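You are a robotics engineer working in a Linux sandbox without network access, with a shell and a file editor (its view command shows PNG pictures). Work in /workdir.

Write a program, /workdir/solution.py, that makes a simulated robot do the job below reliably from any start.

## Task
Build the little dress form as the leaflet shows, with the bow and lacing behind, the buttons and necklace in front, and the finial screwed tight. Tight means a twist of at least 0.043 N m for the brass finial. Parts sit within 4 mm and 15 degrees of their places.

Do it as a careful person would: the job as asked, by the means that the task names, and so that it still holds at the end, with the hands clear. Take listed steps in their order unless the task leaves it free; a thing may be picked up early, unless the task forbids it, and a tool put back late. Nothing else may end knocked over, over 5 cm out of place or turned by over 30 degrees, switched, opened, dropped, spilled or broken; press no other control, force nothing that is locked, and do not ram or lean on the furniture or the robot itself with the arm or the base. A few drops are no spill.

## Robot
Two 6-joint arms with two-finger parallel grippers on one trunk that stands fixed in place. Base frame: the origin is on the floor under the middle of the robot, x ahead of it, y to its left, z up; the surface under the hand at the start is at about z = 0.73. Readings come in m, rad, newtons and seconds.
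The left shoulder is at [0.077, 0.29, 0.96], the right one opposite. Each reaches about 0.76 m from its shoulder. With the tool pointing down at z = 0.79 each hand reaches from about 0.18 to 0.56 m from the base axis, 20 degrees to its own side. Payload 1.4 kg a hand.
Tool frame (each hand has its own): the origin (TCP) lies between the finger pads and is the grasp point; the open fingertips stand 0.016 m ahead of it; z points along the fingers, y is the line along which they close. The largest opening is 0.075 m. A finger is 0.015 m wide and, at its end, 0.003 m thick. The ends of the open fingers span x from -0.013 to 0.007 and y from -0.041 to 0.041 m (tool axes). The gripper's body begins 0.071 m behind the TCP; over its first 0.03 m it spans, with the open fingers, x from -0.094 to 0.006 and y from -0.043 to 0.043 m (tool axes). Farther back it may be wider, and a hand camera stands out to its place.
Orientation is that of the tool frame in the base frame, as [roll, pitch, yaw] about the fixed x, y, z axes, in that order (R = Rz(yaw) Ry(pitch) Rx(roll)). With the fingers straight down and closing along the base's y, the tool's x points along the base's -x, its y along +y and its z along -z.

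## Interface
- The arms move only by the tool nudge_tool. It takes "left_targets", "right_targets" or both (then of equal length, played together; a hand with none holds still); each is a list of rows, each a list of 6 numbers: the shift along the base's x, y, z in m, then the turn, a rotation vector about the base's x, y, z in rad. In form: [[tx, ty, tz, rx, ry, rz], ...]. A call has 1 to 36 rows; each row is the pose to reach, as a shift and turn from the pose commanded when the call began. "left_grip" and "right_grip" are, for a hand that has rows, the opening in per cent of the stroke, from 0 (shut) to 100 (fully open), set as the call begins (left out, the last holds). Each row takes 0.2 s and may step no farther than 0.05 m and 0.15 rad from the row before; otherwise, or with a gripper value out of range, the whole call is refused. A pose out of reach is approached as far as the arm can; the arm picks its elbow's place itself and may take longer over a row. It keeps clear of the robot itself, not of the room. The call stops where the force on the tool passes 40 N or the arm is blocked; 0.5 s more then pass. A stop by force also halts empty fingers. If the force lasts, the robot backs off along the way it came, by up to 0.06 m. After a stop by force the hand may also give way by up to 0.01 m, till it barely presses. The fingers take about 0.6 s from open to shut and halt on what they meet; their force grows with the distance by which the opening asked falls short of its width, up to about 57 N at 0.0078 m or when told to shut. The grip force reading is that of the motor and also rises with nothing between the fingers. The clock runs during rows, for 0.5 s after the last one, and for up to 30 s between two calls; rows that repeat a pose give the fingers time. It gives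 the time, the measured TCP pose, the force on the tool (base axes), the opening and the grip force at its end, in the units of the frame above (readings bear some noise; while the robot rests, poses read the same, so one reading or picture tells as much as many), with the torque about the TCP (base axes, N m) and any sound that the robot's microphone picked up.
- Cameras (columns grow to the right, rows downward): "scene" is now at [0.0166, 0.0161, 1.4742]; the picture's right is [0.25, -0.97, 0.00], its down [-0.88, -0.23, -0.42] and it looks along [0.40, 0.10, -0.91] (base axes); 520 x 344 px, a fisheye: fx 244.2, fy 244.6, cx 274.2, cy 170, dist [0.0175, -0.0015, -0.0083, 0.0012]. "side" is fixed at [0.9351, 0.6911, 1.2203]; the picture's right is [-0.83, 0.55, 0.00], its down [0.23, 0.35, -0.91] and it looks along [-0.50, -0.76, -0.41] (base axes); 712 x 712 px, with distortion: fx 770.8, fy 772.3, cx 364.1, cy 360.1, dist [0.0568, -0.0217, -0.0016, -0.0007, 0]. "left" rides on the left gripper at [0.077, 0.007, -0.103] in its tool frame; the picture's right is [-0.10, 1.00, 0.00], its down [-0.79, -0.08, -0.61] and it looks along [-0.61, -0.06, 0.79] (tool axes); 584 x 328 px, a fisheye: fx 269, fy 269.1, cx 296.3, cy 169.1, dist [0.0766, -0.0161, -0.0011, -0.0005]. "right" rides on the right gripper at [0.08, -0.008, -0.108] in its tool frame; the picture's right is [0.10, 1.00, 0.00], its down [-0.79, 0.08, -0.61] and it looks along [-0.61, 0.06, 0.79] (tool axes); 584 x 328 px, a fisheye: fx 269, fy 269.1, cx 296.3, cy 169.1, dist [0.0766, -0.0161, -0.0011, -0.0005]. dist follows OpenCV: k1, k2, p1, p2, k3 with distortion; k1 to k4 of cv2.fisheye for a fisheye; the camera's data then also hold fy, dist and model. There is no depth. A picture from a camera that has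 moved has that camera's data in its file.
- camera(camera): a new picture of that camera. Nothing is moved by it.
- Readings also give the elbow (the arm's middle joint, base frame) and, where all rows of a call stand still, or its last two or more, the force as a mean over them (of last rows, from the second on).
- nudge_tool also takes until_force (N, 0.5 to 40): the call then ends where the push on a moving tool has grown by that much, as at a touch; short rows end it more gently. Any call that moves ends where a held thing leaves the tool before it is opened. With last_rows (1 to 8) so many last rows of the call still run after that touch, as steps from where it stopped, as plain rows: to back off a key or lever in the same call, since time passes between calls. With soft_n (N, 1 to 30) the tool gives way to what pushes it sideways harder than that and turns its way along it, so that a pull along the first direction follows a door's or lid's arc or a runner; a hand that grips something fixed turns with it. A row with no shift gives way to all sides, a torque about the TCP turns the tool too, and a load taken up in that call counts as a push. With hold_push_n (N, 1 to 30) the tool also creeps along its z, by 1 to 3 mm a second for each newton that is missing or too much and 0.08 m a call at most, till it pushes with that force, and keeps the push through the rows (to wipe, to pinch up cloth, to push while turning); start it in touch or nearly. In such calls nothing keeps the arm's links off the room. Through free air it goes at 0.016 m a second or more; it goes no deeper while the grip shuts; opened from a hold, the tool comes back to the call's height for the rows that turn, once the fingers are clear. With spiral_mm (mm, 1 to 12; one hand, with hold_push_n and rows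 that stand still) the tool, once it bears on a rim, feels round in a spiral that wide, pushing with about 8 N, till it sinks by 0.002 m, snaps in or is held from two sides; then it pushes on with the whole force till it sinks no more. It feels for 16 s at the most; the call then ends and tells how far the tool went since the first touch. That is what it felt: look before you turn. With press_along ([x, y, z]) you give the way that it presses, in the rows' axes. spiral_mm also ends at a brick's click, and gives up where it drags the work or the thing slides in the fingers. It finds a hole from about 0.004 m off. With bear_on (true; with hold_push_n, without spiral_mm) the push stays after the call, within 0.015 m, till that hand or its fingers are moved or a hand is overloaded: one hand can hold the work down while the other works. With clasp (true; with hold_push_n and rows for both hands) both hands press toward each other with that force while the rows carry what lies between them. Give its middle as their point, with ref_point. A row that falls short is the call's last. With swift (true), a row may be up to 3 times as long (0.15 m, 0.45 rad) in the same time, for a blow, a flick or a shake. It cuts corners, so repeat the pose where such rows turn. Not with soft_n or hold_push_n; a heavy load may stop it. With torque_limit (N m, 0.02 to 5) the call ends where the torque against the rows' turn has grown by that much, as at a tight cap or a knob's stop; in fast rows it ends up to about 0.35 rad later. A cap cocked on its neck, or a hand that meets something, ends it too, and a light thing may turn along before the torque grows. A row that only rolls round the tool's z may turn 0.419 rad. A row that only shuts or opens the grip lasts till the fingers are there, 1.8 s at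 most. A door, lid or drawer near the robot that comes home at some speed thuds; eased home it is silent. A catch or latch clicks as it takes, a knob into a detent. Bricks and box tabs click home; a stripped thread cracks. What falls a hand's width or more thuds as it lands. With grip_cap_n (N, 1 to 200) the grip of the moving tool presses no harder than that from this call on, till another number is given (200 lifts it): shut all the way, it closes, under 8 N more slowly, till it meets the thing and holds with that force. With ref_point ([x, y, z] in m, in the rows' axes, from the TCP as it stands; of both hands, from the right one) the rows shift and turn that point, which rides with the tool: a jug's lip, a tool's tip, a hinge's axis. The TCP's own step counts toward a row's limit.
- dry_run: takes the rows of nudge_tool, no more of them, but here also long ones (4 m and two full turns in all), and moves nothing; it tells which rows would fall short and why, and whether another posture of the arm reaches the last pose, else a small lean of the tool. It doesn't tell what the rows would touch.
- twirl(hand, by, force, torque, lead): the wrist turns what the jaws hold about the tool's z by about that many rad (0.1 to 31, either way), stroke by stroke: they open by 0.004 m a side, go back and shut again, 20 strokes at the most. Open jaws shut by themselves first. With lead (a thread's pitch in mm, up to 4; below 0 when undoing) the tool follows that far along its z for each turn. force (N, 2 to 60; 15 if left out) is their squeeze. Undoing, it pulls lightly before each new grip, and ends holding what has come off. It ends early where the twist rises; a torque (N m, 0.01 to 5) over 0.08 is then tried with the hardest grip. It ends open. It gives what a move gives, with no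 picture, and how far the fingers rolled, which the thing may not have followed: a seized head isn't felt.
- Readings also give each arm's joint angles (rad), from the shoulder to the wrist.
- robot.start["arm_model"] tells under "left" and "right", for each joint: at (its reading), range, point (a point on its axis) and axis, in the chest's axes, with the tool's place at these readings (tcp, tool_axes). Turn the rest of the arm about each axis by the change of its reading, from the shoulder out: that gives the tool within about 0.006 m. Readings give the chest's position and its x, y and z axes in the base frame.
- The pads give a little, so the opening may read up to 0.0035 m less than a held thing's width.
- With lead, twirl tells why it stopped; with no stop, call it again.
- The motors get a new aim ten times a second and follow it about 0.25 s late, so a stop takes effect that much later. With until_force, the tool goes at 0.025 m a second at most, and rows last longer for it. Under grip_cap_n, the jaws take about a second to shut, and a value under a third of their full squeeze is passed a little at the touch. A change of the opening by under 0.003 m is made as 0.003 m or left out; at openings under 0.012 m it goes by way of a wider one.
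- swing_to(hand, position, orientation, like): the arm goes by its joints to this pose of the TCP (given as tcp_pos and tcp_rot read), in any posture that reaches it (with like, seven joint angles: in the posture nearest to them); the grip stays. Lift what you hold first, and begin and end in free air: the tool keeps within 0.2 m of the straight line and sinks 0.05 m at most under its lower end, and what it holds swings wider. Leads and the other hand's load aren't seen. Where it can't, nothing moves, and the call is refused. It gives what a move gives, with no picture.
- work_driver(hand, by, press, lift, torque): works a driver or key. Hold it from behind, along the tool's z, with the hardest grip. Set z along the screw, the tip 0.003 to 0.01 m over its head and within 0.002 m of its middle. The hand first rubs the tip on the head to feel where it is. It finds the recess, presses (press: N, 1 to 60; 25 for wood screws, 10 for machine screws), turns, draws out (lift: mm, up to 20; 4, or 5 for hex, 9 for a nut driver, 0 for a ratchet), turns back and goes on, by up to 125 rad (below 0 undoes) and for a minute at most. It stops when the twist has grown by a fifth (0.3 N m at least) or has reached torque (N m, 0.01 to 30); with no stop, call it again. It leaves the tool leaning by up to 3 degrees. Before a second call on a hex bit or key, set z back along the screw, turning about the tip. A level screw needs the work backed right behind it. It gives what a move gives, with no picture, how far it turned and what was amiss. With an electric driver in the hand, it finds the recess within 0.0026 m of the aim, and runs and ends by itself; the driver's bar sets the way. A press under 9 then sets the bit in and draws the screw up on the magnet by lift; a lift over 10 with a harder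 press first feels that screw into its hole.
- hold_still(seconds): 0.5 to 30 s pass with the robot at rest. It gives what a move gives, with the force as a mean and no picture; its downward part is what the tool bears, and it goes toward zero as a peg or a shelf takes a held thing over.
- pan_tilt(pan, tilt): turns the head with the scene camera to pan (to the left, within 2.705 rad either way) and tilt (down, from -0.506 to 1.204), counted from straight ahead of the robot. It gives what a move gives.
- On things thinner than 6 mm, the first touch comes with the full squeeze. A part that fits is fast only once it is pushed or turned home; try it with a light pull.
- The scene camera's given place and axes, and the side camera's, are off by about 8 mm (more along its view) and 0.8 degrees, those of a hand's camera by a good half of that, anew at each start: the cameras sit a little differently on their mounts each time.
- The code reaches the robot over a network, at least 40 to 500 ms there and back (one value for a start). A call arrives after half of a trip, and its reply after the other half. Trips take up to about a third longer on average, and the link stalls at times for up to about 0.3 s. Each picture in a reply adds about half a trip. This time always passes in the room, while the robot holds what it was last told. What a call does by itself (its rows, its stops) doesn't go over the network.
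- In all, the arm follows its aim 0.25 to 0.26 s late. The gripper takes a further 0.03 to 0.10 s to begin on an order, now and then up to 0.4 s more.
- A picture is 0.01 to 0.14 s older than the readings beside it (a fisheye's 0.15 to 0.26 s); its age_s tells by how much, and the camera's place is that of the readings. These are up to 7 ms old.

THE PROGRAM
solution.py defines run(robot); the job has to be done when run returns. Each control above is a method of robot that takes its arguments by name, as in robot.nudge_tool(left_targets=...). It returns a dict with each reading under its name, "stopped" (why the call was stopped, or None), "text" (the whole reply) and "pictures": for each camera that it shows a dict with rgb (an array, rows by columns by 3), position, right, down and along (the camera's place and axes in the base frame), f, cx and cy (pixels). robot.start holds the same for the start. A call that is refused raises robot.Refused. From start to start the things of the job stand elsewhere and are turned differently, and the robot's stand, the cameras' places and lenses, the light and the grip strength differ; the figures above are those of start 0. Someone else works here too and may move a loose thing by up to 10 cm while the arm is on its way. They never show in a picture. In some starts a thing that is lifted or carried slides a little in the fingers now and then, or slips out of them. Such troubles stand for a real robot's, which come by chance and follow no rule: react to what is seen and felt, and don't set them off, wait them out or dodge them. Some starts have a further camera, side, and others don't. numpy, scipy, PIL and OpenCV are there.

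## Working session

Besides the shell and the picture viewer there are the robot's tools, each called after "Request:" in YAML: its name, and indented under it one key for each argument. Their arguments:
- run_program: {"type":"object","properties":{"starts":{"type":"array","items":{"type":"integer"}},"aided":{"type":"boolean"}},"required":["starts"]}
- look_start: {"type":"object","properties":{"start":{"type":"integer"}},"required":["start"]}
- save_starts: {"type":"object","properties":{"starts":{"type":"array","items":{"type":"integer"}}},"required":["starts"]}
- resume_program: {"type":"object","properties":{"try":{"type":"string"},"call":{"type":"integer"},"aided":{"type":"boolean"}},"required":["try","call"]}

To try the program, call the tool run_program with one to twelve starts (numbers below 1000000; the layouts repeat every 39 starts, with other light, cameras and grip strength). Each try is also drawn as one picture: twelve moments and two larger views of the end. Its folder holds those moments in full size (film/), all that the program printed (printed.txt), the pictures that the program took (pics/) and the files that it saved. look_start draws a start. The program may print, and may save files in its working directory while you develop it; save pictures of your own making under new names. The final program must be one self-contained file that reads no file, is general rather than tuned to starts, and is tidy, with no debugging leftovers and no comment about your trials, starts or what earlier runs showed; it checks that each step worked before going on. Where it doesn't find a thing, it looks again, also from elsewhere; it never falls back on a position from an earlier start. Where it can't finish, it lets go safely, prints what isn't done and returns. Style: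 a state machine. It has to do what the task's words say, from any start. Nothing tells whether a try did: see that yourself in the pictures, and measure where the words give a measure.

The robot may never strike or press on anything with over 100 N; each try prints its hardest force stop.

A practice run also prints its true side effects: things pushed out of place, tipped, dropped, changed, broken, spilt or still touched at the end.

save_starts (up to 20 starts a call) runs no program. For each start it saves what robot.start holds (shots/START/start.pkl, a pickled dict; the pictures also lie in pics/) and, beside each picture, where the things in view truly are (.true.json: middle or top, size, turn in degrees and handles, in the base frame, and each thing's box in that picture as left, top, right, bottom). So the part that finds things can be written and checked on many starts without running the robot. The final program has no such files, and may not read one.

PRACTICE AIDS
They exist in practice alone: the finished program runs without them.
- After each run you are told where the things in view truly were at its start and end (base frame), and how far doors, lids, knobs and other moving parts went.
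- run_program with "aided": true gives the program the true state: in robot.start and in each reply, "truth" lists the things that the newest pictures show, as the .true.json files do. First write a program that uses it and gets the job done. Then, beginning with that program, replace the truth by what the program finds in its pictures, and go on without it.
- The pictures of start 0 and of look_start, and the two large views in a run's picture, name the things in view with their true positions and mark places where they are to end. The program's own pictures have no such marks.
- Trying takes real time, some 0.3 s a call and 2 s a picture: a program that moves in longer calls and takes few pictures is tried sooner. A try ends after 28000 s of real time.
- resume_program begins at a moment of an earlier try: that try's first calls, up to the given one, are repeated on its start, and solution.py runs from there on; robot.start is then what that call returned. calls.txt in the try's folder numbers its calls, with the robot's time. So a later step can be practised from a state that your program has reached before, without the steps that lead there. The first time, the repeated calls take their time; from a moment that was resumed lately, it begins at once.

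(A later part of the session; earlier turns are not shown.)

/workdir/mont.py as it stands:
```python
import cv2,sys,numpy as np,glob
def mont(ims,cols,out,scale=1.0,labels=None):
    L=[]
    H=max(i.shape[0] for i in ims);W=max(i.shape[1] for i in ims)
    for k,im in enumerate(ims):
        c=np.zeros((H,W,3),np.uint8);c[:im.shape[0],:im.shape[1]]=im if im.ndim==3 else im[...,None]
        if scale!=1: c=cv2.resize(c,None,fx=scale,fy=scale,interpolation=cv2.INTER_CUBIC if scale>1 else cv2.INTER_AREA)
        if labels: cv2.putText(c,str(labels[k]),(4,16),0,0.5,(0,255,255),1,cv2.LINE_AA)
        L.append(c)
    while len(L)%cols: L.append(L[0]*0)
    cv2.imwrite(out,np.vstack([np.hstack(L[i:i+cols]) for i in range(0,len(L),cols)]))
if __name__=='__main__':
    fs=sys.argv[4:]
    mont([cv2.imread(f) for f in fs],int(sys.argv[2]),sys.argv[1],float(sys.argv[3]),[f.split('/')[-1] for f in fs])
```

```bash
cd /workdir; cat src/70_rig.py; cat src/80_plans.py; cat dev/x_full.py; cat dev/logged.py
```

```text
# ---------------------------------------------------------------------------------------
# The robot's controls, in terms of true poses.
# ---------------------------------------------------------------------------------------

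class Setback(Exception):
    """A step didn't come out as it should."""


ROWS_A_CALL = 36
PARKED = {hand: inverse(side, shift([0.22, 0.4 * side, 1.02]) @ tool_turn(0.35 * side, 0.2))
          for hand, side in SIDE.items()}


def paced(side, path, speeds):
    """The rows of a path whose steps may be taken at these speeds (m a row), eased in and out."""
    tools = forward(side, path).tool
    marks = carry(tools, np.array([(0, 0, 0.016), (0.09, 0, -0.11), (-0.06, 0, -0.17)]))
    went, turned = length(np.diff(marks, axis=0)).max(-1), length(gap(tools[:-1], tools[1:])[:, 3:])
    along = np.cumsum(went) - went / 2
    ends = np.minimum(along, went.sum() - along)
    speeds = np.minimum(speeds, np.sqrt(0.02 * (ends + MM)))
    speeds = np.sqrt(np.min(speeds**2 + 0.02 * abs(along[:, None] - along), 1))
    time = np.r_[0, np.cumsum(np.maximum(went / speeds, turned / 0.13) + 1e-9)]
    ticks = np.linspace(0, time[-1], 2 + int(time[-1]))[1:]
    return np.stack([np.interp(ticks, time, angles) for angles in path.T], -1)


def sense_after(sense, steps):
    """On which side of their play the joints lie after each of some steps."""
    senses = []
    for step in steps:
        sense = np.clip(sense + step / 0.004, -1, 1)
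        senses.append(sense)
    return np.array(senses)


class Rig:
    def __init__(self, robot):
        self.robot, self.belief, self.reading = robot, Belief(), robot.start
        self.aims, self.blank, self.random = {}, {}, np.random.default_rng(0)
        for hand, side in SIDE.items():
            posture = Posture(self.angles(hand), np.zeros(6), self.width(hand))
            self.belief.move_arm(hand, posture)
            self.aims[hand] = forward(side, posture.q).tool
        for hand in SIDE:
            self.blank[hand] = View(hand, robot.start["pictures"][hand], self.belief.posture)
            self.blank[hand].aim(self.belief)

    def angles(self, hand):
        return np.array(self.reading[f"{hand}_joint angles"])[JOINTS_READ]

    def width(self, hand):
        return self.reading[f"{hand}_width"]

    def holds(self, hand):
        return self.width(hand) > 4.5 * MM and self.reading[f"{hand}_finger_force"] > 12

    def picture(self, source):
        picture = self.robot.camera(camera=source)["pictures"][source]
        if source not in SIDE:
            axes = np.stack([picture[key] for key in ("right", "down", "along")], -1)
            self.belief.put("scene camera", pose(rot(rotvec(axes)), picture["position"]),
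                            sigmas(8, 12, 0.8, 0.8))
        return View(source, picture, self.belief.posture)

    def look(self, hand, skip=()):
        """Takes a picture and corrects the belief by it."""
        view = self.picture(hand)
        view.seen = track(self.belief, view, skip)
        return view

    def command(self, hand, tools, opening=None, trail=None):
        """One call that takes the tool, as the robot reckons it, through some poses."""
        orders = {f"{hand}_targets": gap(self.aims[hand], tools).tolist()}
        if opening is not None:
            orders[f"{hand}_grip"] = float(np.clip(100 * opening / STROKE, 0, 100))
        try:
            self.reading = self.robot.nudge_tool(**orders)
        except self.robot.Refused as refusal:
            raise Setback(f"a move was refused: {refusal}") from refusal
        for each, before in list(self.belief.posture.items()):
            q = self.angles(each)
            steps = [q - before.q]
            if each == hand and trail is not None and len(trail) > 3 and not self.reading["stopped"]:
                steps = np.diff(np.vstack([before.q, trail]), axis=0) + (q - trail[-1]) / len(trail)
            self.belief.move_arm(each, Posture(q, sense_after(before.sense, steps)[-1], self.width(each)))
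        self.aims[hand] = tools[-1]
        if self.reading["stopped"]:
            self.aims[hand] = forward(SIDE[hand], self.angles(hand)).tool
            raise Setback(f"the {hand} arm stopped: {self.reading['stopped']}")

    def make_up(self, hand, share):
        """Lets the next move make up for a share of what the arm has stayed behind its aim."""
        now = forward(SIDE[hand], self.angles(hand)).tool
        self.aims[hand] = nudged(self.aims[hand], share * gap(self.aims[hand], now))

    def follow(self, hand, path, speeds, opening=None, rest=1):
        """Moves an arm along true joint angles, from where it is, and lets it come to rest."""
        side, now = SIDE[hand], self.belief.posture[hand]
        rows = paced(side, path, np.broadcast_to(speeds, len(path))[1:])
        senses = sense_after(now.sense, np.diff(np.vstack([path[0], rows]), axis=0))
        read = rows - self.belief.joint_error(hand, rows, senses, abs(rows - path[0]))
        read = np.vstack([read] + [read[-1:]] * rest)
        for part in np.array_split(read, -(-len(read) // ROWS_A_CALL)):
            self.command(hand, forward(side, part).tool, opening, part)

    def travel(self, hand, goal, opening=None, margin=TRAVEL_GAP):
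        """Takes an arm to these joint angles on a free way, with the other one out of it."""
        width = max(self.width(hand), opening or 0)
        room = Room(self.belief, hand, width)
        path = room.path(goal, margin) if room.gaps(goal) > 0 else None
        if path is None and not self.is_parked(OTHER[hand]):
            self.park(OTHER[hand], make_way=False)
            room = Room(self.belief, hand, width)
            path = room.path(goal, margin)
        if path is None:
            raise Setback(f"the {hand} arm has no free way")
        self.follow(hand, path, np.clip(0.9 * room.gaps(path), 0.008, 0.045), opening)
        self.make_up(hand, 0.5)

    def glide(self, hand, *tools, speed=0.008, opening=None, rest=1):
        """Moves the tool in straight lines through some true poses."""
        corners = [self.belief.place(hand), *tools]
        line = np.concatenate([tool_line(a, b) for a, b in zip(corners, corners[1:])])
        path = np.vstack([self.belief.joints(hand), self.belief.solve(hand, line)])
        if not np.all(joint_room(path) > -0.05):
            raise Setback(f"the {hand} arm can't reach")
        self.make_up(hand, 0.9 * np.exp(-len(line) / 6))
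        self.follow(hand, path, speed, opening, rest)

    def grip(self, hand, opening):
        self.command(hand, self.aims[hand][None], opening)

    def is_parked(self, hand):
        return abs(self.belief.joints(hand) - PARKED[hand]).max() < 0.15

    def park(self, hand, make_way=True):
        if self.is_parked(hand):
            return
        if make_way or Room(self.belief, hand).path(PARKED[hand]) is not None:
            self.travel(hand, PARKED[hand])


# ---------------------------------------------------------------------------------------
# Grasps, and the choice of a move.
# ---------------------------------------------------------------------------------------

GRIP_POINT = np.array([0.0, 0.0, 11.5 * MM])
LIFT = 0.04
WORK_GAP = 4.5 * MM
ROUND = ("neck", "finial")
ROUND_STEP = 15 * DEG
# At what height a part's body is gripped, and its width there, in mm.
BODY_GRIPS = {"column": (17, 26), "hip": (10, 57), "corset": (12, 36), "bust": (20, 56),
              "neck": (11, 22.5), "finial": (8.5, 17.5)}
# Over how many round steps the hand has to be able to turn a part at its seat.
SWEEP_STEPS = {"neck": 7, "finial": 8}
EASY_ENOUGH = 0.12
# The fingers may meet a peg this much askew, at the cost of that share of ease.
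SKEWS = {0: 1.0, -10 * DEG: 0.3, 10 * DEG: 0.3, -20 * DEG: 0.1, 20 * DEG: 0.1}

# A way to hold a part: the turns about its axis that make no odds, and tool poses in its frame.
Hold = namedtuple("Hold", "name width opening turns grasps")
Move = namedtuple("Move", "ease hold hand turn grasp spot")


def turns_by(step):
    return spin(np.arange(0, 2 * np.pi - 0.01, step))


def hold_on(name, width, step, grasps):
    opening = min(width + (12 if name == "finial" else 19) * MM, STROKE)
    grasps, balls = grasps @ shift(-GRIP_POINT), hand_balls(opening)
    clear = (part_gap(name, np.eye(4), carry(grasps, balls[:, :3])) - balls[:, 3]).min(-1) > 0.5 * MM
    return Hold(name, width, opening, turns_by(2 * np.pi if name in FACED else step), grasps[clear])


def standing_hold(name):
    """From above, by the peg, or by the body of a part that has none."""
    tools = tool_turn(*grid(np.arange(4 if name in FACED else 1) * np.pi / 2, np.arange(-60, 71, 5) * DEG))
    if name in ROUND:
        height, width = MM * np.array(BODY_GRIPS[name])
        return hold_on(name, width, ROUND_STEP, shift(height * UP + 3 * MM * tools[:, :3, 2] * (1, 1, 0)) @ tools)
    return hold_on(name, 2 * PEG[0] * MM, np.pi / 2, shift((HEIGHT[name] + 8.6 * MM) * UP) @ tools)


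def lying_hold(name):
    """Across the body, so that the hand can stand the part up; a finial also by its ends."""
    height, width = MM * np.array(BODY_GRIPS[name])
    tools = tool_turn(*grid([-np.pi / 2, np.pi / 2] if name in FACED else [0.0], np.arange(-120, 121, 7.5) * DEG))
    grasps = shift(height * UP) @ tools @ shift(4 * MM * (name in FACED) * UP)
    if name == "finial":
        by_ends = shift(HEIGHT[name] / 2 * UP) @ spin(np.array([-0.5, 0.5]) * np.pi, (1, 0, 0))
        grasps = np.concatenate([grasps, shift(4 * MM * UP) @ grasps[abs(grasps[:, 2, 2]) < 0.5], by_ends])
    return hold_on(name, width, ROUND_STEP, grasps)


STANDING = {name: standing_hold(name) for name in ORDER}
LYING = {name: lying_hold(name) for name in BODY_GRIPS}


def is_by_peg(hold):
    return hold is STANDING[hold.name] and hold.name not in ROUND


def below(name):
    return ORDER[ORDER.index(name) - 1]


def work_room(belief, hand, hold):
    close = [below(hold.name)] if hold.name in ROUND else []
    return Room(belief, hand, hold.opening, close, without=[hold.name], other=False)


def ease_of(room, tools):
    """From 0 (not at all) to 1: how well an arm can work at each tool pose and straight above it."""
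    q, gaps = room.fits(tools, WORK_JOINT_ROOM)
    ease, free = np.zeros(gaps.shape), gaps > WORK_GAP
    tools = tools[free]
    q_above, gaps_above = room.fits(shift(LIFT * UP) @ tools, WORK_JOINT_ROOM)
    joints = np.minimum(room.joint_room(q[free]), room.joint_room(q_above))
    tilt = np.arctan2(-tools[:, 2, 0], -tools[:, 2, 2])
    ease[free] = ((joints / 0.35).clip(0, 1) * ((gaps_above - WORK_GAP) / 0.02).clip(0, 1)
                  / (1 + ((tilt - 0.5) / 0.8) ** 2 + (tools[:, 2, 1] / 0.3) ** 2))
    return ease


def grasp_ease(belief, hand, hold, frames, wanted=True, sweep=1):
    """The ease of each wanted grasp on a part in each pose, and the turn that gives it."""
    wanted = np.broadcast_to(wanted, len(hold.grasps))
    table = np.zeros(frames.shape[:-2] + (len(hold.turns), len(wanted)))
    tools = frames[..., None, None, :, :] @ hold.turns[:, None] @ hold.grasps[wanted]
    table[..., wanted] = ease_of(work_room(belief, hand, hold), tools)
    table = ndimage.minimum_filter1d(table, sweep, axis=-2, mode="wrap")
    return table.max(-2), hold.turns[table.argmax(-2)]


def pick_ease(belief, hand, hold):
    """Like grasp_ease, for a part where it is now; a loose peg turns to fit the fingers."""
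    skews = SKEWS if is_by_peg(hold) else {0: 1.0}
    askew = spin(np.array(list(skews), float))
    ease, turns = grasp_ease(belief, hand, hold, belief.place(hold.name) @ askew)
    ease = ease * np.array(list(skews.values()))[:, None]
    best = ease.argmax(0)
    return ease.max(0), askew[best] @ turns[best, np.arange(len(best))]


def is_built(belief, name):
    return name in belief.value and belief.root(name) == "foot"


def built(belief):
    return [name for name in ORDER if is_built(belief, name)]


def seat_of(belief, name):
    """Where a part belongs: upright on the one below it, turned like that one and the foot."""
    under = belief.place(below(name))
    yaw = yaw_of(under) + np.clip(wrap(yaw_of(belief.place("foot")) - yaw_of(under)), -2 * DEG, 2 * DEG)
    return shift(carry(under, HEIGHT[below(name)] * UP)) @ spin(yaw)


def built_up_to(belief, name):
    """A copy of the belief in which it is this part's turn."""
    future = belief.copy()
    for each in ORDER[len(built(belief)):ORDER.index(name)]:
        future.put(each, shift(HEIGHT[below(each)] * UP), np.zeros(6), below(each))
    return future


def seat_ease(future, hand, name):
    return grasp_ease(future, hand, STANDING[name], seat_of(future, name), sweep=SWEEP_STEPS.get(name, 1))[0]


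def way_out(belief, name):
    """The level shift that a part on the board needs before it can be lifted past the built hoops."""
    away = (carry(belief.place(name), HEIGHT[name] / 2 * UP) - belief.place("foot")[:3, 3]) * (1, 1, 0)
    if not is_built(belief, "large hoop") or belief.value[name][2, 3] > PART_TOP:
        return np.zeros(3)
    return unit(away) * max(RADIUS["large hoop"] + RADIUS[name] + 8 * MM - length(away), 0.0)


def best_move(moves):
    move = max(moves, key=lambda each: each.ease, default=None)
    return move if move and move.ease > 0 else None


def direct_move(belief, name):
    """The best way to take a part straight to its seat when it is its turn, or None."""
    future, hold, moves = built_up_to(belief, name), STANDING[name], []
    if way_out(future, name).any() or is_lying(belief.value[name]) or belief.value[name][2, 3] > PART_TOP:
        return None
    for hand in SIDE:
        here, turns = pick_ease(future, hand, hold)
        ease = here * seat_ease(future, hand, name)
        best = ease.argmax()
        moves.append(Move(ease[best], hold, hand, turns[best], hold.grasps[best], None))
    return best_move(moves)


def free_spots(belief, name, count, random):
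    """Upright poses on the board, within reach and with room round them, turned at random."""
    half = BAIZE_HALF - RADIUS[name] - 5 * MM
    x, y, yaw = random.uniform(np.r_[-half, 0], np.r_[half, 2 * np.pi], (12 * count, 3)).T
    spots = belief.place("board") @ shift(np.c_[x, y, 0 * x]) @ spin(yaw)
    places = spots[:, :3, 3]
    free = np.min([length((places - arm_base(side))[:, :2]) for side in SIDE.values()], 0) < 0.62
    for other in belief.parts():
        if other != name:
            size = RADIUS["large hoop"] + 0.015 if other == "foot" else RADIUS[other]
            free &= length((places - belief.place(other)[:3, 3])[:, :2]) > size + RADIUS[name] + 0.02
    return spots[free][:count]


def leaning_poses(name):
    """Poses on the edge of its underside from which a part drops upright when it is let go."""
    depth = SHAPES[name].rows[0, 2]
    leans = np.arctan2(2 * depth, HEIGHT[name]) * np.array([-0.55, -0.28, 0, 0.28, 0.55])
    frames = spin(leans, (1, 0, 0))
    return shift(np.outer(-carry(frames, SHAPES[name].edges[:, :3])[..., 2].min(-1), UP)) @ frames


def onward_ease(belief, name, spots):
    """How easily a part could be taken to its seat from each of some spots."""
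    future, ease = built_up_to(belief, name), np.zeros(len(spots))
    for hand in SIDE:
        seat = seat_ease(future, hand, name)
        there = grasp_ease(future, hand, STANDING[name], spots, seat > 0.5 * seat.max())[0]
        ease = np.maximum(ease, (there * seat).max(-1))
    return ease


def moves_to(belief, hold, spots):
    """For each spot, the best move that takes a part there."""
    moves = [[] for _ in spots]
    for hand in SIDE:
        here, turns = pick_ease(belief, hand, hold)
        there, spot_turns = grasp_ease(belief, hand, hold, spots, here > 0)
        ease = here * there
        for i, best in enumerate(ease.argmax(-1)):
            moves[i].append(Move(ease[i, best], hold, hand, turns[best], hold.grasps[best],
                                 spots[i] @ spot_turns[i, best]))
    return [max(pair, key=lambda move: move.ease) for pair in moves]


def staging_move(belief, name, random, detour=True):
    """The best way to put a part where it can be taken to its seat from, or else halfway there."""
    lying = is_lying(belief.place(name))
    hold = (LYING if lying else STANDING)[name]
    count = 100 if len(hold.turns) > 4 else 600
    spots = free_spots(belief, name, count * (1 + 2 * (lying and name in FACED)), random)
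    onward = onward_ease(belief, name, spots)
    spots, onward = spots[onward > 2 * EASY_ENOUGH], onward[onward > 2 * EASY_ENOUGH]
    if lying:
        spots = spots @ random.choice(leaning_poses(name), len(spots))
    move = best_move(each._replace(ease=each.ease * later)
                     for each, later in zip(moves_to(belief, hold, spots), onward))
    if move or not detour:
        return move
    spots = free_spots(belief, name, count, random)
    if lying:
        spots = spots @ random.choice(LYING_POSES[name], len(spots))
    for move in sorted(moves_to(belief, hold, spots), key=lambda each: -each.ease)[:6]:
        later = belief.copy()
        later.put(name, move.spot, np.zeros(6))
        if move.ease > 0 and staging_move(later, name, random, False):
            return move
    return None


def spot_aside(belief, hand, hold, unsure, random):
    """Where the hand can best put down its part, away from some places in doubt, or None."""
    name = hold.name
    spots = free_spots(belief, name, 400, random)
    worth = 0.1 + (onward_ease(belief, name, spots) if built(belief) else np.zeros(len(spots)))
    for place in unsure:
        worth *= (length(spots[:, :3, 3] - place) / (0.15 + RADIUS[name])).clip(0, 1) ** 8
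    if hold is not STANDING[name]:
        rests = np.concatenate([leaning_poses(name), LYING_POSES[name]])
        spots = spots @ random.choice(rests, len(spots)) @ random.choice(hold.turns, len(spots))
        worth = np.where(is_lying(spots), 0.02, worth)
    worth = worth * ease_of(work_room(belief, hand, hold), spots @ invert(belief.value[name]))
    return spots[worth.argmax()] if worth.any() else None


def next_move(belief, random):
    """Puts awkward parts right while the form is still low, and else fetches the next one."""
    for name in reversed(ORDER[len(built(belief)):]):
        direct = direct_move(belief, name)
        if not direct or direct.ease < EASY_ENOUGH:
            staged = staging_move(belief, name, random)
            if staged and not (direct and direct.ease > 0.7 * staged.ease):
                return staged
    return direct


import sys as _sys
_TN={'cast foot':'foot','turned column':'column','large skirt hoop':'large hoop','middle skirt hoop':'middle hoop','small skirt hoop':'small hoop','hip block':'hip','corset block':'corset','bust block':'bust','neck piece':'neck','brass finial':'finial','teal project board':'board'}
_OFF={'hip':-.005,'corset':.0026,'bust':.0033}
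_SNAP=None
_run=run;_D={};_T0=_time.time()
def _note(*a):
    f=_D.setdefault('f',None) or _D.__setitem__('f',open('notes.txt','w')) or _D['f']
    r=_D['robot'];print(f"[{r.n} t{_D['rig'].reading['t']:.0f} c{_time.process_time():.0f}]",*a,file=f,flush=True)
def _plain(b): return dict(b.__dict__,posture={h:tuple(p) for h,p in b.posture.items()})
def _truth_errors(b,r):
    T={_TN[t['name']]:t for t in r.last.get('truth',[]) or [] if t['name'] in _TN};o=[]
    for n in b.parts():
        if n in T and (b.parent[n]!='board' or n==_D.get('name') or n=='foot'):
            t=T[n];F=b.place(n);h=HEIGHT[n]+(0 if n=='finial' else .008 if n=='neck' else .011)
            c=carry(F,np.array([0,-_OFF.get(n,0),h/2]));e=(c-np.array(t['centre']))*1000
            y=wrap(np.degrees(yaw_of(F))-t['yaw'],360 if n in FACED else 90)
            o.append(f"{n[:3]}({e[0]:.1f},{e[1]:.1f},{e[2]:.1f}|{y:.0f}|{lean_of(F)*57.3:.0f}/{t['tilt']})")
    return ' '.join(o[:1]+o[1:][-3:])
def _wrap(owner,name,after=None,before=None):
    f=getattr(owner,name)
    def g(*a,**k):
        if before: before(*a,**k)
        x=f(*a,**k)
        if after: after(x,*a,**k)
        return x
    setattr(owner,name,g)
def _looked(v,rig,hand,skip=()):
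    b=rig.belief;want=[n for n in v.seen if n in (hand,'board',_D.get('name')) or (n in ORDER and b.parent[n]!='board')]
    bad=[n for n in v.seen if n not in want and v.seen[n].support<.5 and v.seen[n].points>25]
    _note('look',hand[0],' '.join(f'{n[:3]}:{v.seen[n].support:.2f}/{v.seen[n].closeness:.2f}/{v.seen[n].points}' for n in want[:2]+want[2:][-3:]+bad),'||',_truth_errors(b,_D['robot']))
    _pickle.dump((_D['robot'].n,hand,_plain(b)),_D['bf']);_D['bf'].flush()
def _state(name):
    def before(s):
        m=s.move;extra=''
        if name=='fetch':
            _D['name']=m.hold.name;T=s.belief.place(m.hold.name)@m.turn@m.grasp
            extra=f"{m.hold.name} {m.hand} ease {m.ease:.2f} tilt {np.degrees(np.arctan2(-T[2,0],-T[2,2])):.0f} skew {np.degrees(wrap(yaw_of(m.turn),np.pi/2)):.0f} "+('seat' if m.spot is None else f'spot {m.spot[:2,3]*1000} lean {lean_of(m.spot)*57.3:.0f}')
        if name=='recover': extra=str(s.setback)+' @'+' < '.join(f'{x.name}:{x.lineno}' for x in _traceback.extract_tb(s.setback.__traceback__)[:0:-1])
        _note('STATE',name,extra)
        if name=='decide' and not any(s.belief.held(h) for h in SIDE):
            _pickle.dump(dict(belief=_plain(s.belief),aims=s.rig.aims,tight=s.tight,last_places=s.last_places,turns=s.turns,start=_D['start']),open(f"snap_{_D['robot'].n:04d}.pkl",'wb'))
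    return before
def _hooks():
    me=_sys.modules[__name__] if __name__ in _sys.modules else None
    G=type('G',(),{'__getattr__':lambda s,k:globals()[k],'__setattr__':lambda s,k,v:globals().__setitem__(k,v)})()
    _wrap(Rig,'look',_looked)
    _wrap(Rig,'glide',lambda x,rig,hand,*tools,**k:_note('glide',hand[0],'miss',miss_of(rig.belief,hand,tools[-1])*1000,gap(tools[-1],rig.belief.place(hand))[3:]*57.3))
    _wrap(Rig,'travel',lambda x,rig,hand,goal,*a,**k:_note('travel',hand[0],'off',(rig.belief.joints(hand)-goal)*57.3))
    _wrap(Rig,'grip',lambda x,rig,hand,o:_note('grip',hand[0],f'{o*1000:.0f} -> {rig.width(hand)*1000:.1f}'))
    _wrap(G,'read_twist',lambda x,rig,*a:_note('twist unclear') if x is None else _note('twist',x*57.3,f'wind {wind_up(x)*57.3:.1f} thread {thread_left(rig.belief)*1000:.1f}',[(t['name'][:3],t['yaw']) for t in _D['robot'].last.get('truth',[]) or [] if 'hoop' in t['name'] or 'bust' in t['name'] or 'foot' in t['name'] or 'neck' in t['name']],_truth_errors(rig.belief,_D['robot'])))
    _wrap(G,'socket_yaw',lambda x,*a:_note('socket',x[0]*57.3,x[1]))
    _wrap(G,'watch',lambda x,*a,**k:_note('watch',x))
    _wrap(G,'find_on_form',lambda x,*a,**k:_note('find_on_form',x))
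    _wrap(Search,'find',lambda x,S,*a,**k:_note('found',' '.join(f'{n[:3]}:{max(g.score for g in S.log if g.name==n):.2f}'+('' if n in S.belief.value else '(MISSING)') for n in ORDER if any(g.name==n for g in S.log))))
    _wrap(G,'calibrate',lambda x,*a,**k:_note('calibrate',x))
    for n in ('find_board','survey','search','decide','fetch','stage','put_aside','fit','take_finial','screw','inspect','straighten','recover','examine','finish'): _wrap(Builder,n,before=_state(n))
def run(robot):
    robot=_D['robot']=Logged(robot);_D['bf']=open('beliefs.pkl','wb');_hooks()
    _D['start']=robot.start;snap=_pickle.load(open(_SNAP,'rb')) if _SNAP else None
    if snap: now=robot.start;robot.start=_D['start']=dict(now,pictures=snap['start']['pictures'])
    builder=Builder(robot);_D['rig']=rig=builder.rig
    if snap:
        robot.start=snap['start'];rig.blank=Rig(robot).blank
        rig.belief.__dict__=dict(snap['belief'],posture={h:Posture(*p) for h,p in snap['belief']['posture'].items()})
        rig.aims=snap['aims'];builder.tight=snap['tight'];builder.last_places=snap['last_places'];builder.turns=snap.get('turns',0);builder.tumbled=True;builder.find_board=builder.decide
    try: builder.run()
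    except Exception: _traceback.print_exc(file=_sys.stdout)
    import resource;_note('END rss',resource.getrusage(resource.RUSAGE_SELF).ru_maxrss//1024,'wall',round(_time.time()-_T0))

import pickle as _pickle, time as _time, traceback as _traceback
np.set_printoptions(precision=1,suppress=True,linewidth=190)
_CAP=900
class Logged:
    def __init__(s,robot):
        s._r=robot;s.start=robot.start;s.Refused=robot.Refused;s._f=open('log.pkl','wb');s.n=0;s.truth={};s._put('start',{},robot.start)
    def _put(s,name,k,r):
        _pickle.dump((name,k,r),s._f);s._f.flush();s.last=r
        for t in r.get('truth',[]) or []: s.truth[t['name']]=t
    def __getattr__(s,name):
        def call(**k):
            if s.n>=_CAP: raise RuntimeError('call cap')
            r=getattr(s._r,name)(**k);s.n+=1;s._put(name,k,r);return r
        return call
```

```bash
cd /workdir; cat src/55_search.py; cat dev/util.py; ls runs | tail -20
```

```text
# ---------------------------------------------------------------------------------------
# Finding the board and the parts where nothing is known of their places.
# ---------------------------------------------------------------------------------------

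def find_board(belief, view):
    """Sets the board on the most teal rectangle of the head's picture; tells if that fits."""
    cell, half = 0.006, 125
    x, y = np.meshgrid(*[np.arange(-half, half + 1) * cell] * 2)
    middle = np.array([0.45, 0.0, BOARD_TOP])
    points = np.stack([x, y, 0 * x], -1).reshape(-1, 3) + middle
    view.aim(belief)
    logs = np.log(sample(view.image, view.pixels(points)) + 10)
    teal = np.clip((logs[:, 1] - logs[:, 0] + 0.04) / 0.1, -1, 1) * view.sees(points)
    teal = teal.reshape(x.shape).astype(np.float32)
    size, best = tuple(int(2 * h / cell) | 1 for h in BAIZE_HALF), (0.0, None)
    for yaw in np.arange(-180, 0, 1.5) * DEG:
        turn = spin(yaw)[:2, :2]
        warp = np.c_[turn, half - turn @ (half, half)]
        turned = cv2.warpAffine(teal, warp, teal.shape, flags=cv2.INTER_LINEAR | cv2.WARP_INVERSE_MAP)
        _, score, _, spot = cv2.minMaxLoc(cv2.blur(turned, size, borderType=cv2.BORDER_CONSTANT))
        if score > best[0]:
            best = score, shift(middle + np.r_[turn @ (np.array(spot) - half) * cell, 0]) @ spin(yaw)
    if best[0] < 0.1:
        return False
    belief.put("board", best[1], sigmas(20, 0.5, 0.03, 2.5))
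    return mean_support(fit_edges(belief, view, ["board"])) > SUPPORT_NEEDED


def calibrate(belief, views):
    """Corrects the belief by the board in some views, in the order that fits them best."""
    best, best_support = None, 0.0
    random = np.random.default_rng(0)
    for attempt in range(8):
        trial = belief.copy()
        for index in random.permutation(len(views)):
            track(trial, views[index])
        support = np.mean([mean_support(fit_edges(at(trial, view), view, ["board"])) for view in views])
        if support > best_support:
            best, best_support = trial, support
        if attempt >= 2 and best_support > 0.85:
            break
    if best:
        belief.restore(at(best, views[-1]))
    return best_support


def forget_unseen(belief, views):
    """Forgets the parts that some views should show but don't, and all that is built on them."""
    trial = belief.copy()
    loosen_form(trial, 3)
    sightings = [track(trial, view) for view in views] if belief.parts() else []
    for name in belief.parts():
        supports = [seen[name].support for seen in sightings
                    if name in seen and seen[name].points > 25 and seen[name].share > 0.5]
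        if (len(supports) > 1 and max(supports) < 0.55) or belief.parent[name] not in belief.value:
            belief.forget(name)


def at(belief, view):
    """A copy of the belief with the arms as they were in a view."""
    twin = belief.copy()
    for hand, posture in view.postures.items():
        twin.move_arm(hand, posture)
    return twin


TILE = np.stack(grid(*[np.arange(-20, 21, 2) * MM] * 2), -1)
Rest = namedtuple("Rest", "frame sigma")
Guess = namedtuple("Guess", "score name frame sigma")


def lying_poses(name):
    """The poses in which a part can lie on its side, with its middle over the origin."""
    shape, leans = SHAPES[name], np.arange(0, 360 if name in FACED else 180, 2) * DEG
    z = np.linspace(0, shape.rows[-1, 0], 100)
    a, b, y = (np.interp(z, shape.rows[:, 0], shape.rows[:, i]) for i in (1, 2, 3))
    centre = np.average(np.c_[0 * z, y, z], 0, a * b)
    frames = spin(leans, (1, 0, 0)) @ shift(-HEIGHT[name] / 2 * UP)
    lowest = carry(frames, shape.edges[:, :3])[..., 2].min(-1)
    heights = carry(frames, centre[None])[:, 0, 2] - lowest
    stable = (heights == ndimage.minimum_filter1d(heights, 9)) & (abs(abs(wrap(leans)) - 1.9) < 0.8)
    return (shift(np.outer(-lowest, UP)) @ frames)[stable]


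LYING_POSES = {name: lying_poses(name) for name in ORDER[1:] if name not in CAGES}


def is_lying(frame):
    return lean_of(frame) > 1


def rests_of(name, tumbled):
    """Ways for a part to rest on a level top, with its middle over the origin."""
    steps = {"neck": 1, "finial": 1, "foot": 3, "column": 3}.get(name, 5 if name in CAGES else 6)
    span = np.pi if name in FACED else np.pi / 2
    rests = [Rest(spin(yaw), sigmas(3, 0.3, 0.2, 0 if steps == 1 else 12))
             for yaw in np.arange(steps) * span / steps]
    for frame in LYING_POSES.get(name, ()) if tumbled or name == "finial" else ():
        rests += [Rest(spin(yaw) @ frame, sigmas(3, 1, 6 if name in FACED else 4, 12))
                  for yaw in np.arange(12) * np.pi / 6]
    return rests


def rests_at(name, spot, tumbled):
    """The poses, in the board's frame, that a part may have near a spot."""
    level, beyond, rests = rests_of(name, tumbled), abs(spot) - BOARD_HALF, []
    if beyond.max() < 0.01:
        rests += level
    if beyond.max() > -0.005:
        rests += [Rest(shift(-BOARD_THICKNESS * UP) @ frame, sigma) for frame, sigma in level]
    if -0.012 < beyond.max() < RADIUS[name] + 0.005 and RADIUS[name] > 0.015:
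        outward = np.r_[np.sign(spot) * (beyond == beyond.max()), 0]
        tipped = shift(-3 * MM * UP) @ spin(BOARD_THICKNESS / RADIUS[name], np.cross(UP, outward))
        rests += [Rest(tipped @ frame, sigmas(3, 2, 5, 12)) for frame, _ in level if lean_of(frame) < 0.1]
    return [Rest(shift(np.r_[spot, 0]) @ frame, sigma) for frame, sigma in rests]


def edge_charts(view, by_hue):
    """For eight directions, how much each pixel looks like an edge across that direction."""
    image = cv2.GaussianBlur(view.image, (0, 0), 0.7)
    image = hues(image) if by_hue else (image / 255) ** 1.9
    dx, dy = (cv2.Sobel(image, -1, *order, scale=1 / 8) for order in ((1, 0), (0, 1)))
    level = 0.45 if by_hue else cv2.GaussianBlur(image.mean(-1), (0, 0), 3) + 0.012
    size = np.sqrt(dot(dx, dx) + dot(dy, dy)) / level
    angle = np.arctan2(2 * dot(dx, dy), dot(dx, dx) - dot(dy, dy)) / 2
    shown = view.shows(np.stack(np.meshgrid(*map(np.arange, view.lens.size)), -1))
    charts = []
    for direction in np.arange(8) * np.pi / 8:
        chart = (np.minimum(4 * size, 1) ** 2 * np.cos(angle - direction) ** 10).astype(np.float32)
        chart = cv2.GaussianBlur(cv2.dilate(chart, np.ones((3, 3), np.uint8)), (0, 0), 1.0)
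        charts.append(np.where(shown, chart, 0.35))
    return np.array(charts, np.float16)


class Search:
    """Looks for missing parts in some views: by blobs, then by outlines, then by full fits."""

    def __init__(self, belief, views):
        self.belief, self.board = belief, belief.place("board")
        self.views = [copy.copy(view) for view in views]
        for view in self.views:
            own = at(belief, view)
            fit_edges(own, view, ["board"])
            view.aim(own)
            view.masks = [view.pixels(carry(own.place(name), SHAPES[name].edges[:, :3])) for name in own.parts()]
            view.aim(own)
            view.frame = self.board @ invert(own.place("board")) @ view.frame
        self.charts = {}
        self.cells = np.stack(np.meshgrid(np.arange(-0.54, 0.54, 2 * MM), np.arange(-0.23, 0.17, 2 * MM)), -1)
        self.points = carry(self.board, np.dstack([self.cells, np.full(self.cells.shape[:2], 0.008)]))
        self.busy = self.busy_map()

    def busy_map(self):
        """Where the views show edges both along and across the board, which its rim doesn't."""
        total, weights = 0.0, 10.0
        for view in self.views:
            logs = np.log(sample(cv2.GaussianBlur(view.image, (0, 0), 0.8), view.pixels(self.points)) + 15)
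            shown = view.sees(self.points.reshape(-1, 3)).reshape(logs.shape[:2])
            shown = ndimage.minimum_filter(shown, 5)
            changes = [ndimage.maximum_filter(shown * length(np.roll(logs, 2, axis) - np.roll(logs, -2, axis)), 5)
                       for axis in (0, 1)]
            weight = shown / length(self.points - view.frame[:3, 3]) ** 4
            total, weights = total + weight * np.minimum(np.min(changes, 0) / 0.5, 1), weights + weight
        return total / weights

    def blobs(self, name):
        """Spots that are busy all over the size of a part and not taken by another."""
        busy = self.busy.copy()
        for other in self.belief.parts():
            busy[part_gap(other, self.belief.place(other), self.points) < 4 * MM] = 0
        busy, spots = cv2.GaussianBlur(busy, (0, 0), 0.55 * RADIUS[name] / (2 * MM)), []
        while len(spots) < (8 if RADIUS[name] > 0.04 else 18) and busy.max() > 0.35:
            spots.append(self.cells[np.unravel_index(busy.argmax(), busy.shape)])
            busy[length(self.cells - spots[-1]) < max(0.025, 0.8 * RADIUS[name])] = 0
        return spots

    def best_views(self, name, spot, count):
        """The numbers of the views that would show a part at a spot best."""
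        points = np.vstack([np.eye(3), -np.eye(3)]) * (RADIUS[name], RADIUS[name], 0.018)
        points = carry(self.board, points + np.r_[spot, 0.018])
        worth = np.array([view.sees(points).mean() ** 3 / length(view.frame[:3, 3] - points[0]) ** 2
                          for view in self.views])
        return [i for i in np.argsort(-worth)[:count] if worth[i] > max(0.2 * worth.max(), 2.0)]

    def outline_scores(self, name, frame, number):
        """How well a part's outline lies on the edges of a view, for each shift within a tile."""
        view, frame = self.views[number], self.board @ frame
        contour = SHAPES[name].contour(carry(invert(frame), view.frame[:3, 3]))
        along = np.cumsum(contour.spacing * (contour.kind != CREASE))
        chosen = np.searchsorted(along, (np.arange(60) + 0.5) / 60 * along[-1])
        points, normals = carry(frame, contour.points[chosen]), contour.normals[chosen] @ frame[:3, :3].T
        onward = np.cross(normals, unit(view.frame[:3, 3] - points))
        pixels = view.pixels(points + MM * np.array(np.broadcast_arrays(0.0, *self.board[:3, :2].T, onward)))
        slopes = (pixels[1:] - pixels[0]) / MM
        direction = np.round(np.arctan2(slopes[2, :, 0], -slopes[2, :, 1]) * 8 / np.pi).astype(int) % 8
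        moved = pixels[0] + (TILE @ slopes[:2].reshape(2, -1)).reshape(-1, 60, 2) + 0.5
        column, row = moved.clip(0, view.lens.size - 1).astype(int).transpose(2, 0, 1)
        key = number, name == "finial"
        if key not in self.charts:
            self.charts[key] = edge_charts(view, key[1])
        return self.charts[key][direction, row, column].mean(1, np.float32)

    def is_taken(self, name, frame):
        """Whether a part in this pose would reach into one that has been found."""
        middle = carry(self.board @ frame, HEIGHT[name] / 2 * UP)
        return any(part_gap(other, self.belief.place(other), middle) < min(0.5 * RADIUS[name], 0.012)
                   for other in self.belief.parts())

    def guesses(self, name, tumbled):
        """The few poses in which a part's outline fits best."""
        found, chosen, most = [], [], 8 if name == "finial" or tumbled else 3
        for spot in self.blobs(name):
            numbers = self.best_views(name, spot, 3)
            for frame, sigma in rests_at(name, spot, tumbled) if numbers else ():
                scores = np.mean([self.outline_scores(name, frame, number) for number in numbers], 0)
                found.append(Guess(scores.max(), name, shift(np.r_[TILE[scores.argmax()], 0]) @ frame, sigma))
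        found.sort(key=lambda guess: -guess.score)
        for guess in found:
            near = sum(length(guess.frame[:2, 3] - other.frame[:2, 3]) < 0.025 for other in chosen)
            if (len(chosen) < 2 * most and near < most and guess.score > 0.85 * found[0].score
                    and not self.is_taken(name, guess.frame)):
                chosen.append(guess)
        if name in FACED:
            chosen += [guess._replace(frame=guess.frame @ spin(np.pi)) for guess in chosen
                       if not is_lying(guess.frame)]
        return chosen

    def checked(self, guess):
        """The guess after a fit to the edges, scored by how closely they bear it out."""
        trial, name = self.belief.copy(), guess.name
        trial.put(name, guess.frame, guess.sigma, "board")
        views = [copy.copy(self.views[i]) for i in self.best_views(name, guess.frame[:2, 3], 4)]
        for view in views:
            trial = at(trial, view)
            fit_edges(trial, view, [name])
        trial.put(name, trial.value[name], sigmas(0.3, 0.1, 0.1, 0.5), "board")
        seen = [sighting for view in views for sighting in fit_edges(at(trial, view), view, [name]).values()]
        score = sum(s.closeness * s.points for s in seen) / (sum(s.points for s in seen) + 5)
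        return guess._replace(score=score, frame=trial.value[name])

    def find(self, tumbled, least):
        """Puts those of the missing parts that it finds into the belief, the large ones first."""
        self.log = []
        for group in (CAGES, ["foot"], FACED, ["column", "neck"], ["finial"]):
            guesses = [self.checked(guess) for name in group if name not in self.belief.value
                       for guess in self.guesses(name, tumbled)]
            self.log += guesses
            for score, name, frame, sigma in sorted(guesses, key=lambda guess: -guess.score):
                clear = score > least * (0.8 if name == "finial" else 1)
                if clear and name not in self.belief.value and not self.is_taken(name, frame):
                    self.belief.put(name, frame, sigma / 2, "board")


import sys; sys.path.insert(0,'/workdir')
import core
from core import *
import pickle, time
from mont import mont
np.set_printoptions(precision=2,suppress=True,linewidth=190)
TN={'cast foot':'foot','turned column':'column','large skirt hoop':'large hoop','middle skirt hoop':'middle hoop','small skirt hoop':'small hoop','hip block':'hip','corset block':'corset','bust block':'bust','neck piece':'neck','brass finial':'finial','teal project board':'board'}
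OFF={'hip':-.005,'corset':.0026,'bust':.0033}
def tpose(t):
    n=TN[t['name']];y=np.radians(t['yaw']);o=OFF.get(n,0)
    if n=='board': return pose(rot(UP*y),[*t['centre'][:2],.739])
    if n=='finial' and t['tilt']>60:
        R=rot(UP*y)@rot([0,np.pi/2,0]);return pose(R,np.array(t['centre'])-R[:,2]*.011)
    return pose(rot(UP*y),[t['centre'][0]-o*np.sin(y),t['centre'][1]+o*np.cos(y),t['foot_top_z'][0]])
def readlog(path):
    L=[]
    with open(path,'rb') as f:
        while True:
            try: x=pickle.load(f)
            except EOFError: break
            if isinstance(x,list): L+=x
            else: L.append(x)
    return L
def old_views(run):
    """views of the hand cameras in an old log, with the truth at that time"""
    L=readlog(f'/workdir/runs/{run}/log.pkl');post={};T={};out=[]
    for name,k,r in L:
        if 't' in r:
            for h in SIDE:
                q=np.array(r[h+'_joint angles'])[JOINTS_READ]
                sense=np.clip(post[h].sense+(q-post[h].q)/.004,-1,1) if h in post else np.zeros(6)
                post[h]=Posture(q,sense,r[h+'_width'])
        now=set()
        for t in r.get('truth',[]):
            if t['name'] in TN: T[TN[t['name']]]=t;now.add(TN[t['name']])
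        if name=='camera' and k['camera'] in SIDE:
            v=View(k['camera'],r['pictures'][k['camera']],post);v.truth=dict(T);v.now=now;v.tag=r.get('tag','');out.append(v)
    return out
def dots(im,uv,col,s):
    for u in uv:
        if np.all(np.abs(u)<5000): cv2.circle(im,tuple(int(round(((a+.5)*s-.5)*8)) for a in u),int(5+s),col,-1,cv2.LINE_AA,3)
def overlay(b,v,s=1.5,names=None,mask=False,gamma=.7):
    im=cv2.resize((255*(v.image[:,:,::-1]/255.)**gamma).astype(np.uint8),None,fx=s,fy=s,interpolation=cv2.INTER_CUBIC)
    v.aim(b);fr={n:b.place(n) for n in b.parts()}
    if mask:
        m=cv2.resize(v.covered,im.shape[1::-1]);im[cv2.morphologyEx(m,cv2.MORPH_GRADIENT,np.ones((2,2),np.uint8))>0]=(255,0,255)
    for n in names or ['board',v.hand]+b.parts():
        if n is None: continue
        t=Trace(v,b,n);t.drop_hidden(v,fr)
        if len(t)<3: continue
        t.link(b,b.motion(v.camera));t.measure(v,3);w=t.match(np.zeros(len(b.cov)),.8)[1]
        dots(im,t.pixels[w>.5],(0,255,0),s);dots(im,t.pixels[w<=.5],(0,0,255),s)
    return im
def brief(seen): return ' '.join(f'{n[:3]}:{s.support:.2f}/{s.points}' for n,s in seen.items())
def err(A,B): return gap(A,B)*np.r_[[1000]*3,[57.3]*3]
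class Fake:
    def __init__(s,st): s.start=st
    def camera(s,camera): return s.start
class End(BaseException): pass
class Replay:
    class Refused(Exception): pass
    def __init__(s,run): s.L=readlog(f'/workdir/runs/{run}/log.pkl');s.start=s.L[0][2];s.i=0;s.truth={};s.off=0;s._t(s.start)
    def _t(s,r):
        for t in r.get('truth',[]) or []: s.truth[TN.get(t['name'],t['name'])]=t
    def __getattr__(s,name):
        def call(**k):
            s.i+=1
            if s.i>=len(s.L): raise End('log ends')
            n,kk,r=s.L[s.i]
            if n!=name or k.get('camera')!=kk.get('camera'): raise End(f'diverged at {s.i}: {name} {k.get("camera")} vs {n} {kk.get("camera")}')
            s._t(r);return r
        return call
def survey_of(run):
    """belief after the head pictures, hand views and truth of a survey log"""
    L=readlog(f'/workdir/runs/{run}/log.pkl');f=Fake(L[0][2]);rig=Rig(f);b=rig.belief;V=[];T={}
    for name,k,r in L:
        for t in r.get('truth',[]) or []: T.setdefault(TN.get(t['name'],t['name']),t)
        if 't' in r:
            rig.reading=r
            for h in SIDE:
                q=rig.angles(h);b.move_arm(h,Posture(q,sense_after(b.posture[h].sense,[q-b.posture[h].q])[-1],rig.width(h)))
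        if name=='camera':
            f.start=r;v=rig.picture(k['camera'])
            if v.hand: V.append(v)
            elif not V: find_board(b,v)
            if len(V)==10: break
    return b,V,T
import glob,os
SURVEYS=sorted(os.path.basename(p) for p in glob.glob('/workdir/runs/02[34]_*'))
def crop(b,v,point,half=40,s=4,names=(),gamma=.8):
    """enlarged crop round a world point, with the outlines of some things"""
    v.aim(b);u=v.pixels(point);M=np.array([[s,0,(half-u[0])*s],[0,s,(half-u[1])*s]])
    im=cv2.warpAffine((255*(v.image[:,:,::-1]/255.)**gamma).astype(np.uint8),M,(2*half*s,)*2,flags=cv2.INTER_CUBIC)
    fr={n:b.place(n) for n in b.parts()}
    for n in names:
        if n not in b.value: continue
        t=Trace(v,b,n);t.drop_hidden(v,fr)
        if len(t)<3: continue
        t.link(b,b.motion(v.camera));t.measure(v,3);w=t.match(np.zeros(len(b.cov)),.8)[1]
        for p,ww in zip(t.pixels,w): cv2.circle(im,tuple(np.round((M@np.r_[p,1])*8).astype(int)),9,(0,255,0) if ww>.5 else (0,0,255),-1,cv2.LINE_AA,3)
    return im
def unplain(d):
    b=object.__new__(Belief);b.__dict__=dict(d,posture={h:Posture(*p) for h,p in d['posture'].items()});return b
def looks_of(run):
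    """{call number: (belief after the look, view)} of a full run"""
    L=readlog(f'/workdir/runs/{run}/log.pkl');out={}
    for n,hand,d in readlog(f'/workdir/runs/{run}/beliefs.pkl'):
        b=unplain(d);v=View(hand,L[n][2]['pictures'][hand],b.posture);v.truth={TN[t['name']]:t for t in L[n][2].get('truth',[]) or [] if t['name'] in TN};out[n]=(b,v)
    return out
def snap_of(run,n=None):
    fs=sorted(glob.glob(f'/workdir/runs/{run}/snap_*.pkl'));f=fs[-1] if n is None else [x for x in fs if int(x[-8:-4])>=n][0]
    return unplain(pickle.load(open(f,'rb'))['belief'])
026_start1
027_start1
028_start0
028_start10
028_start2
028_start24
028_start5
028_start7
029_start1
029_start39
029_start52
029_start56
029_start65
029_start76
030_start46
030_start58
030_start62
030_start67
030_start71
030_start76
```

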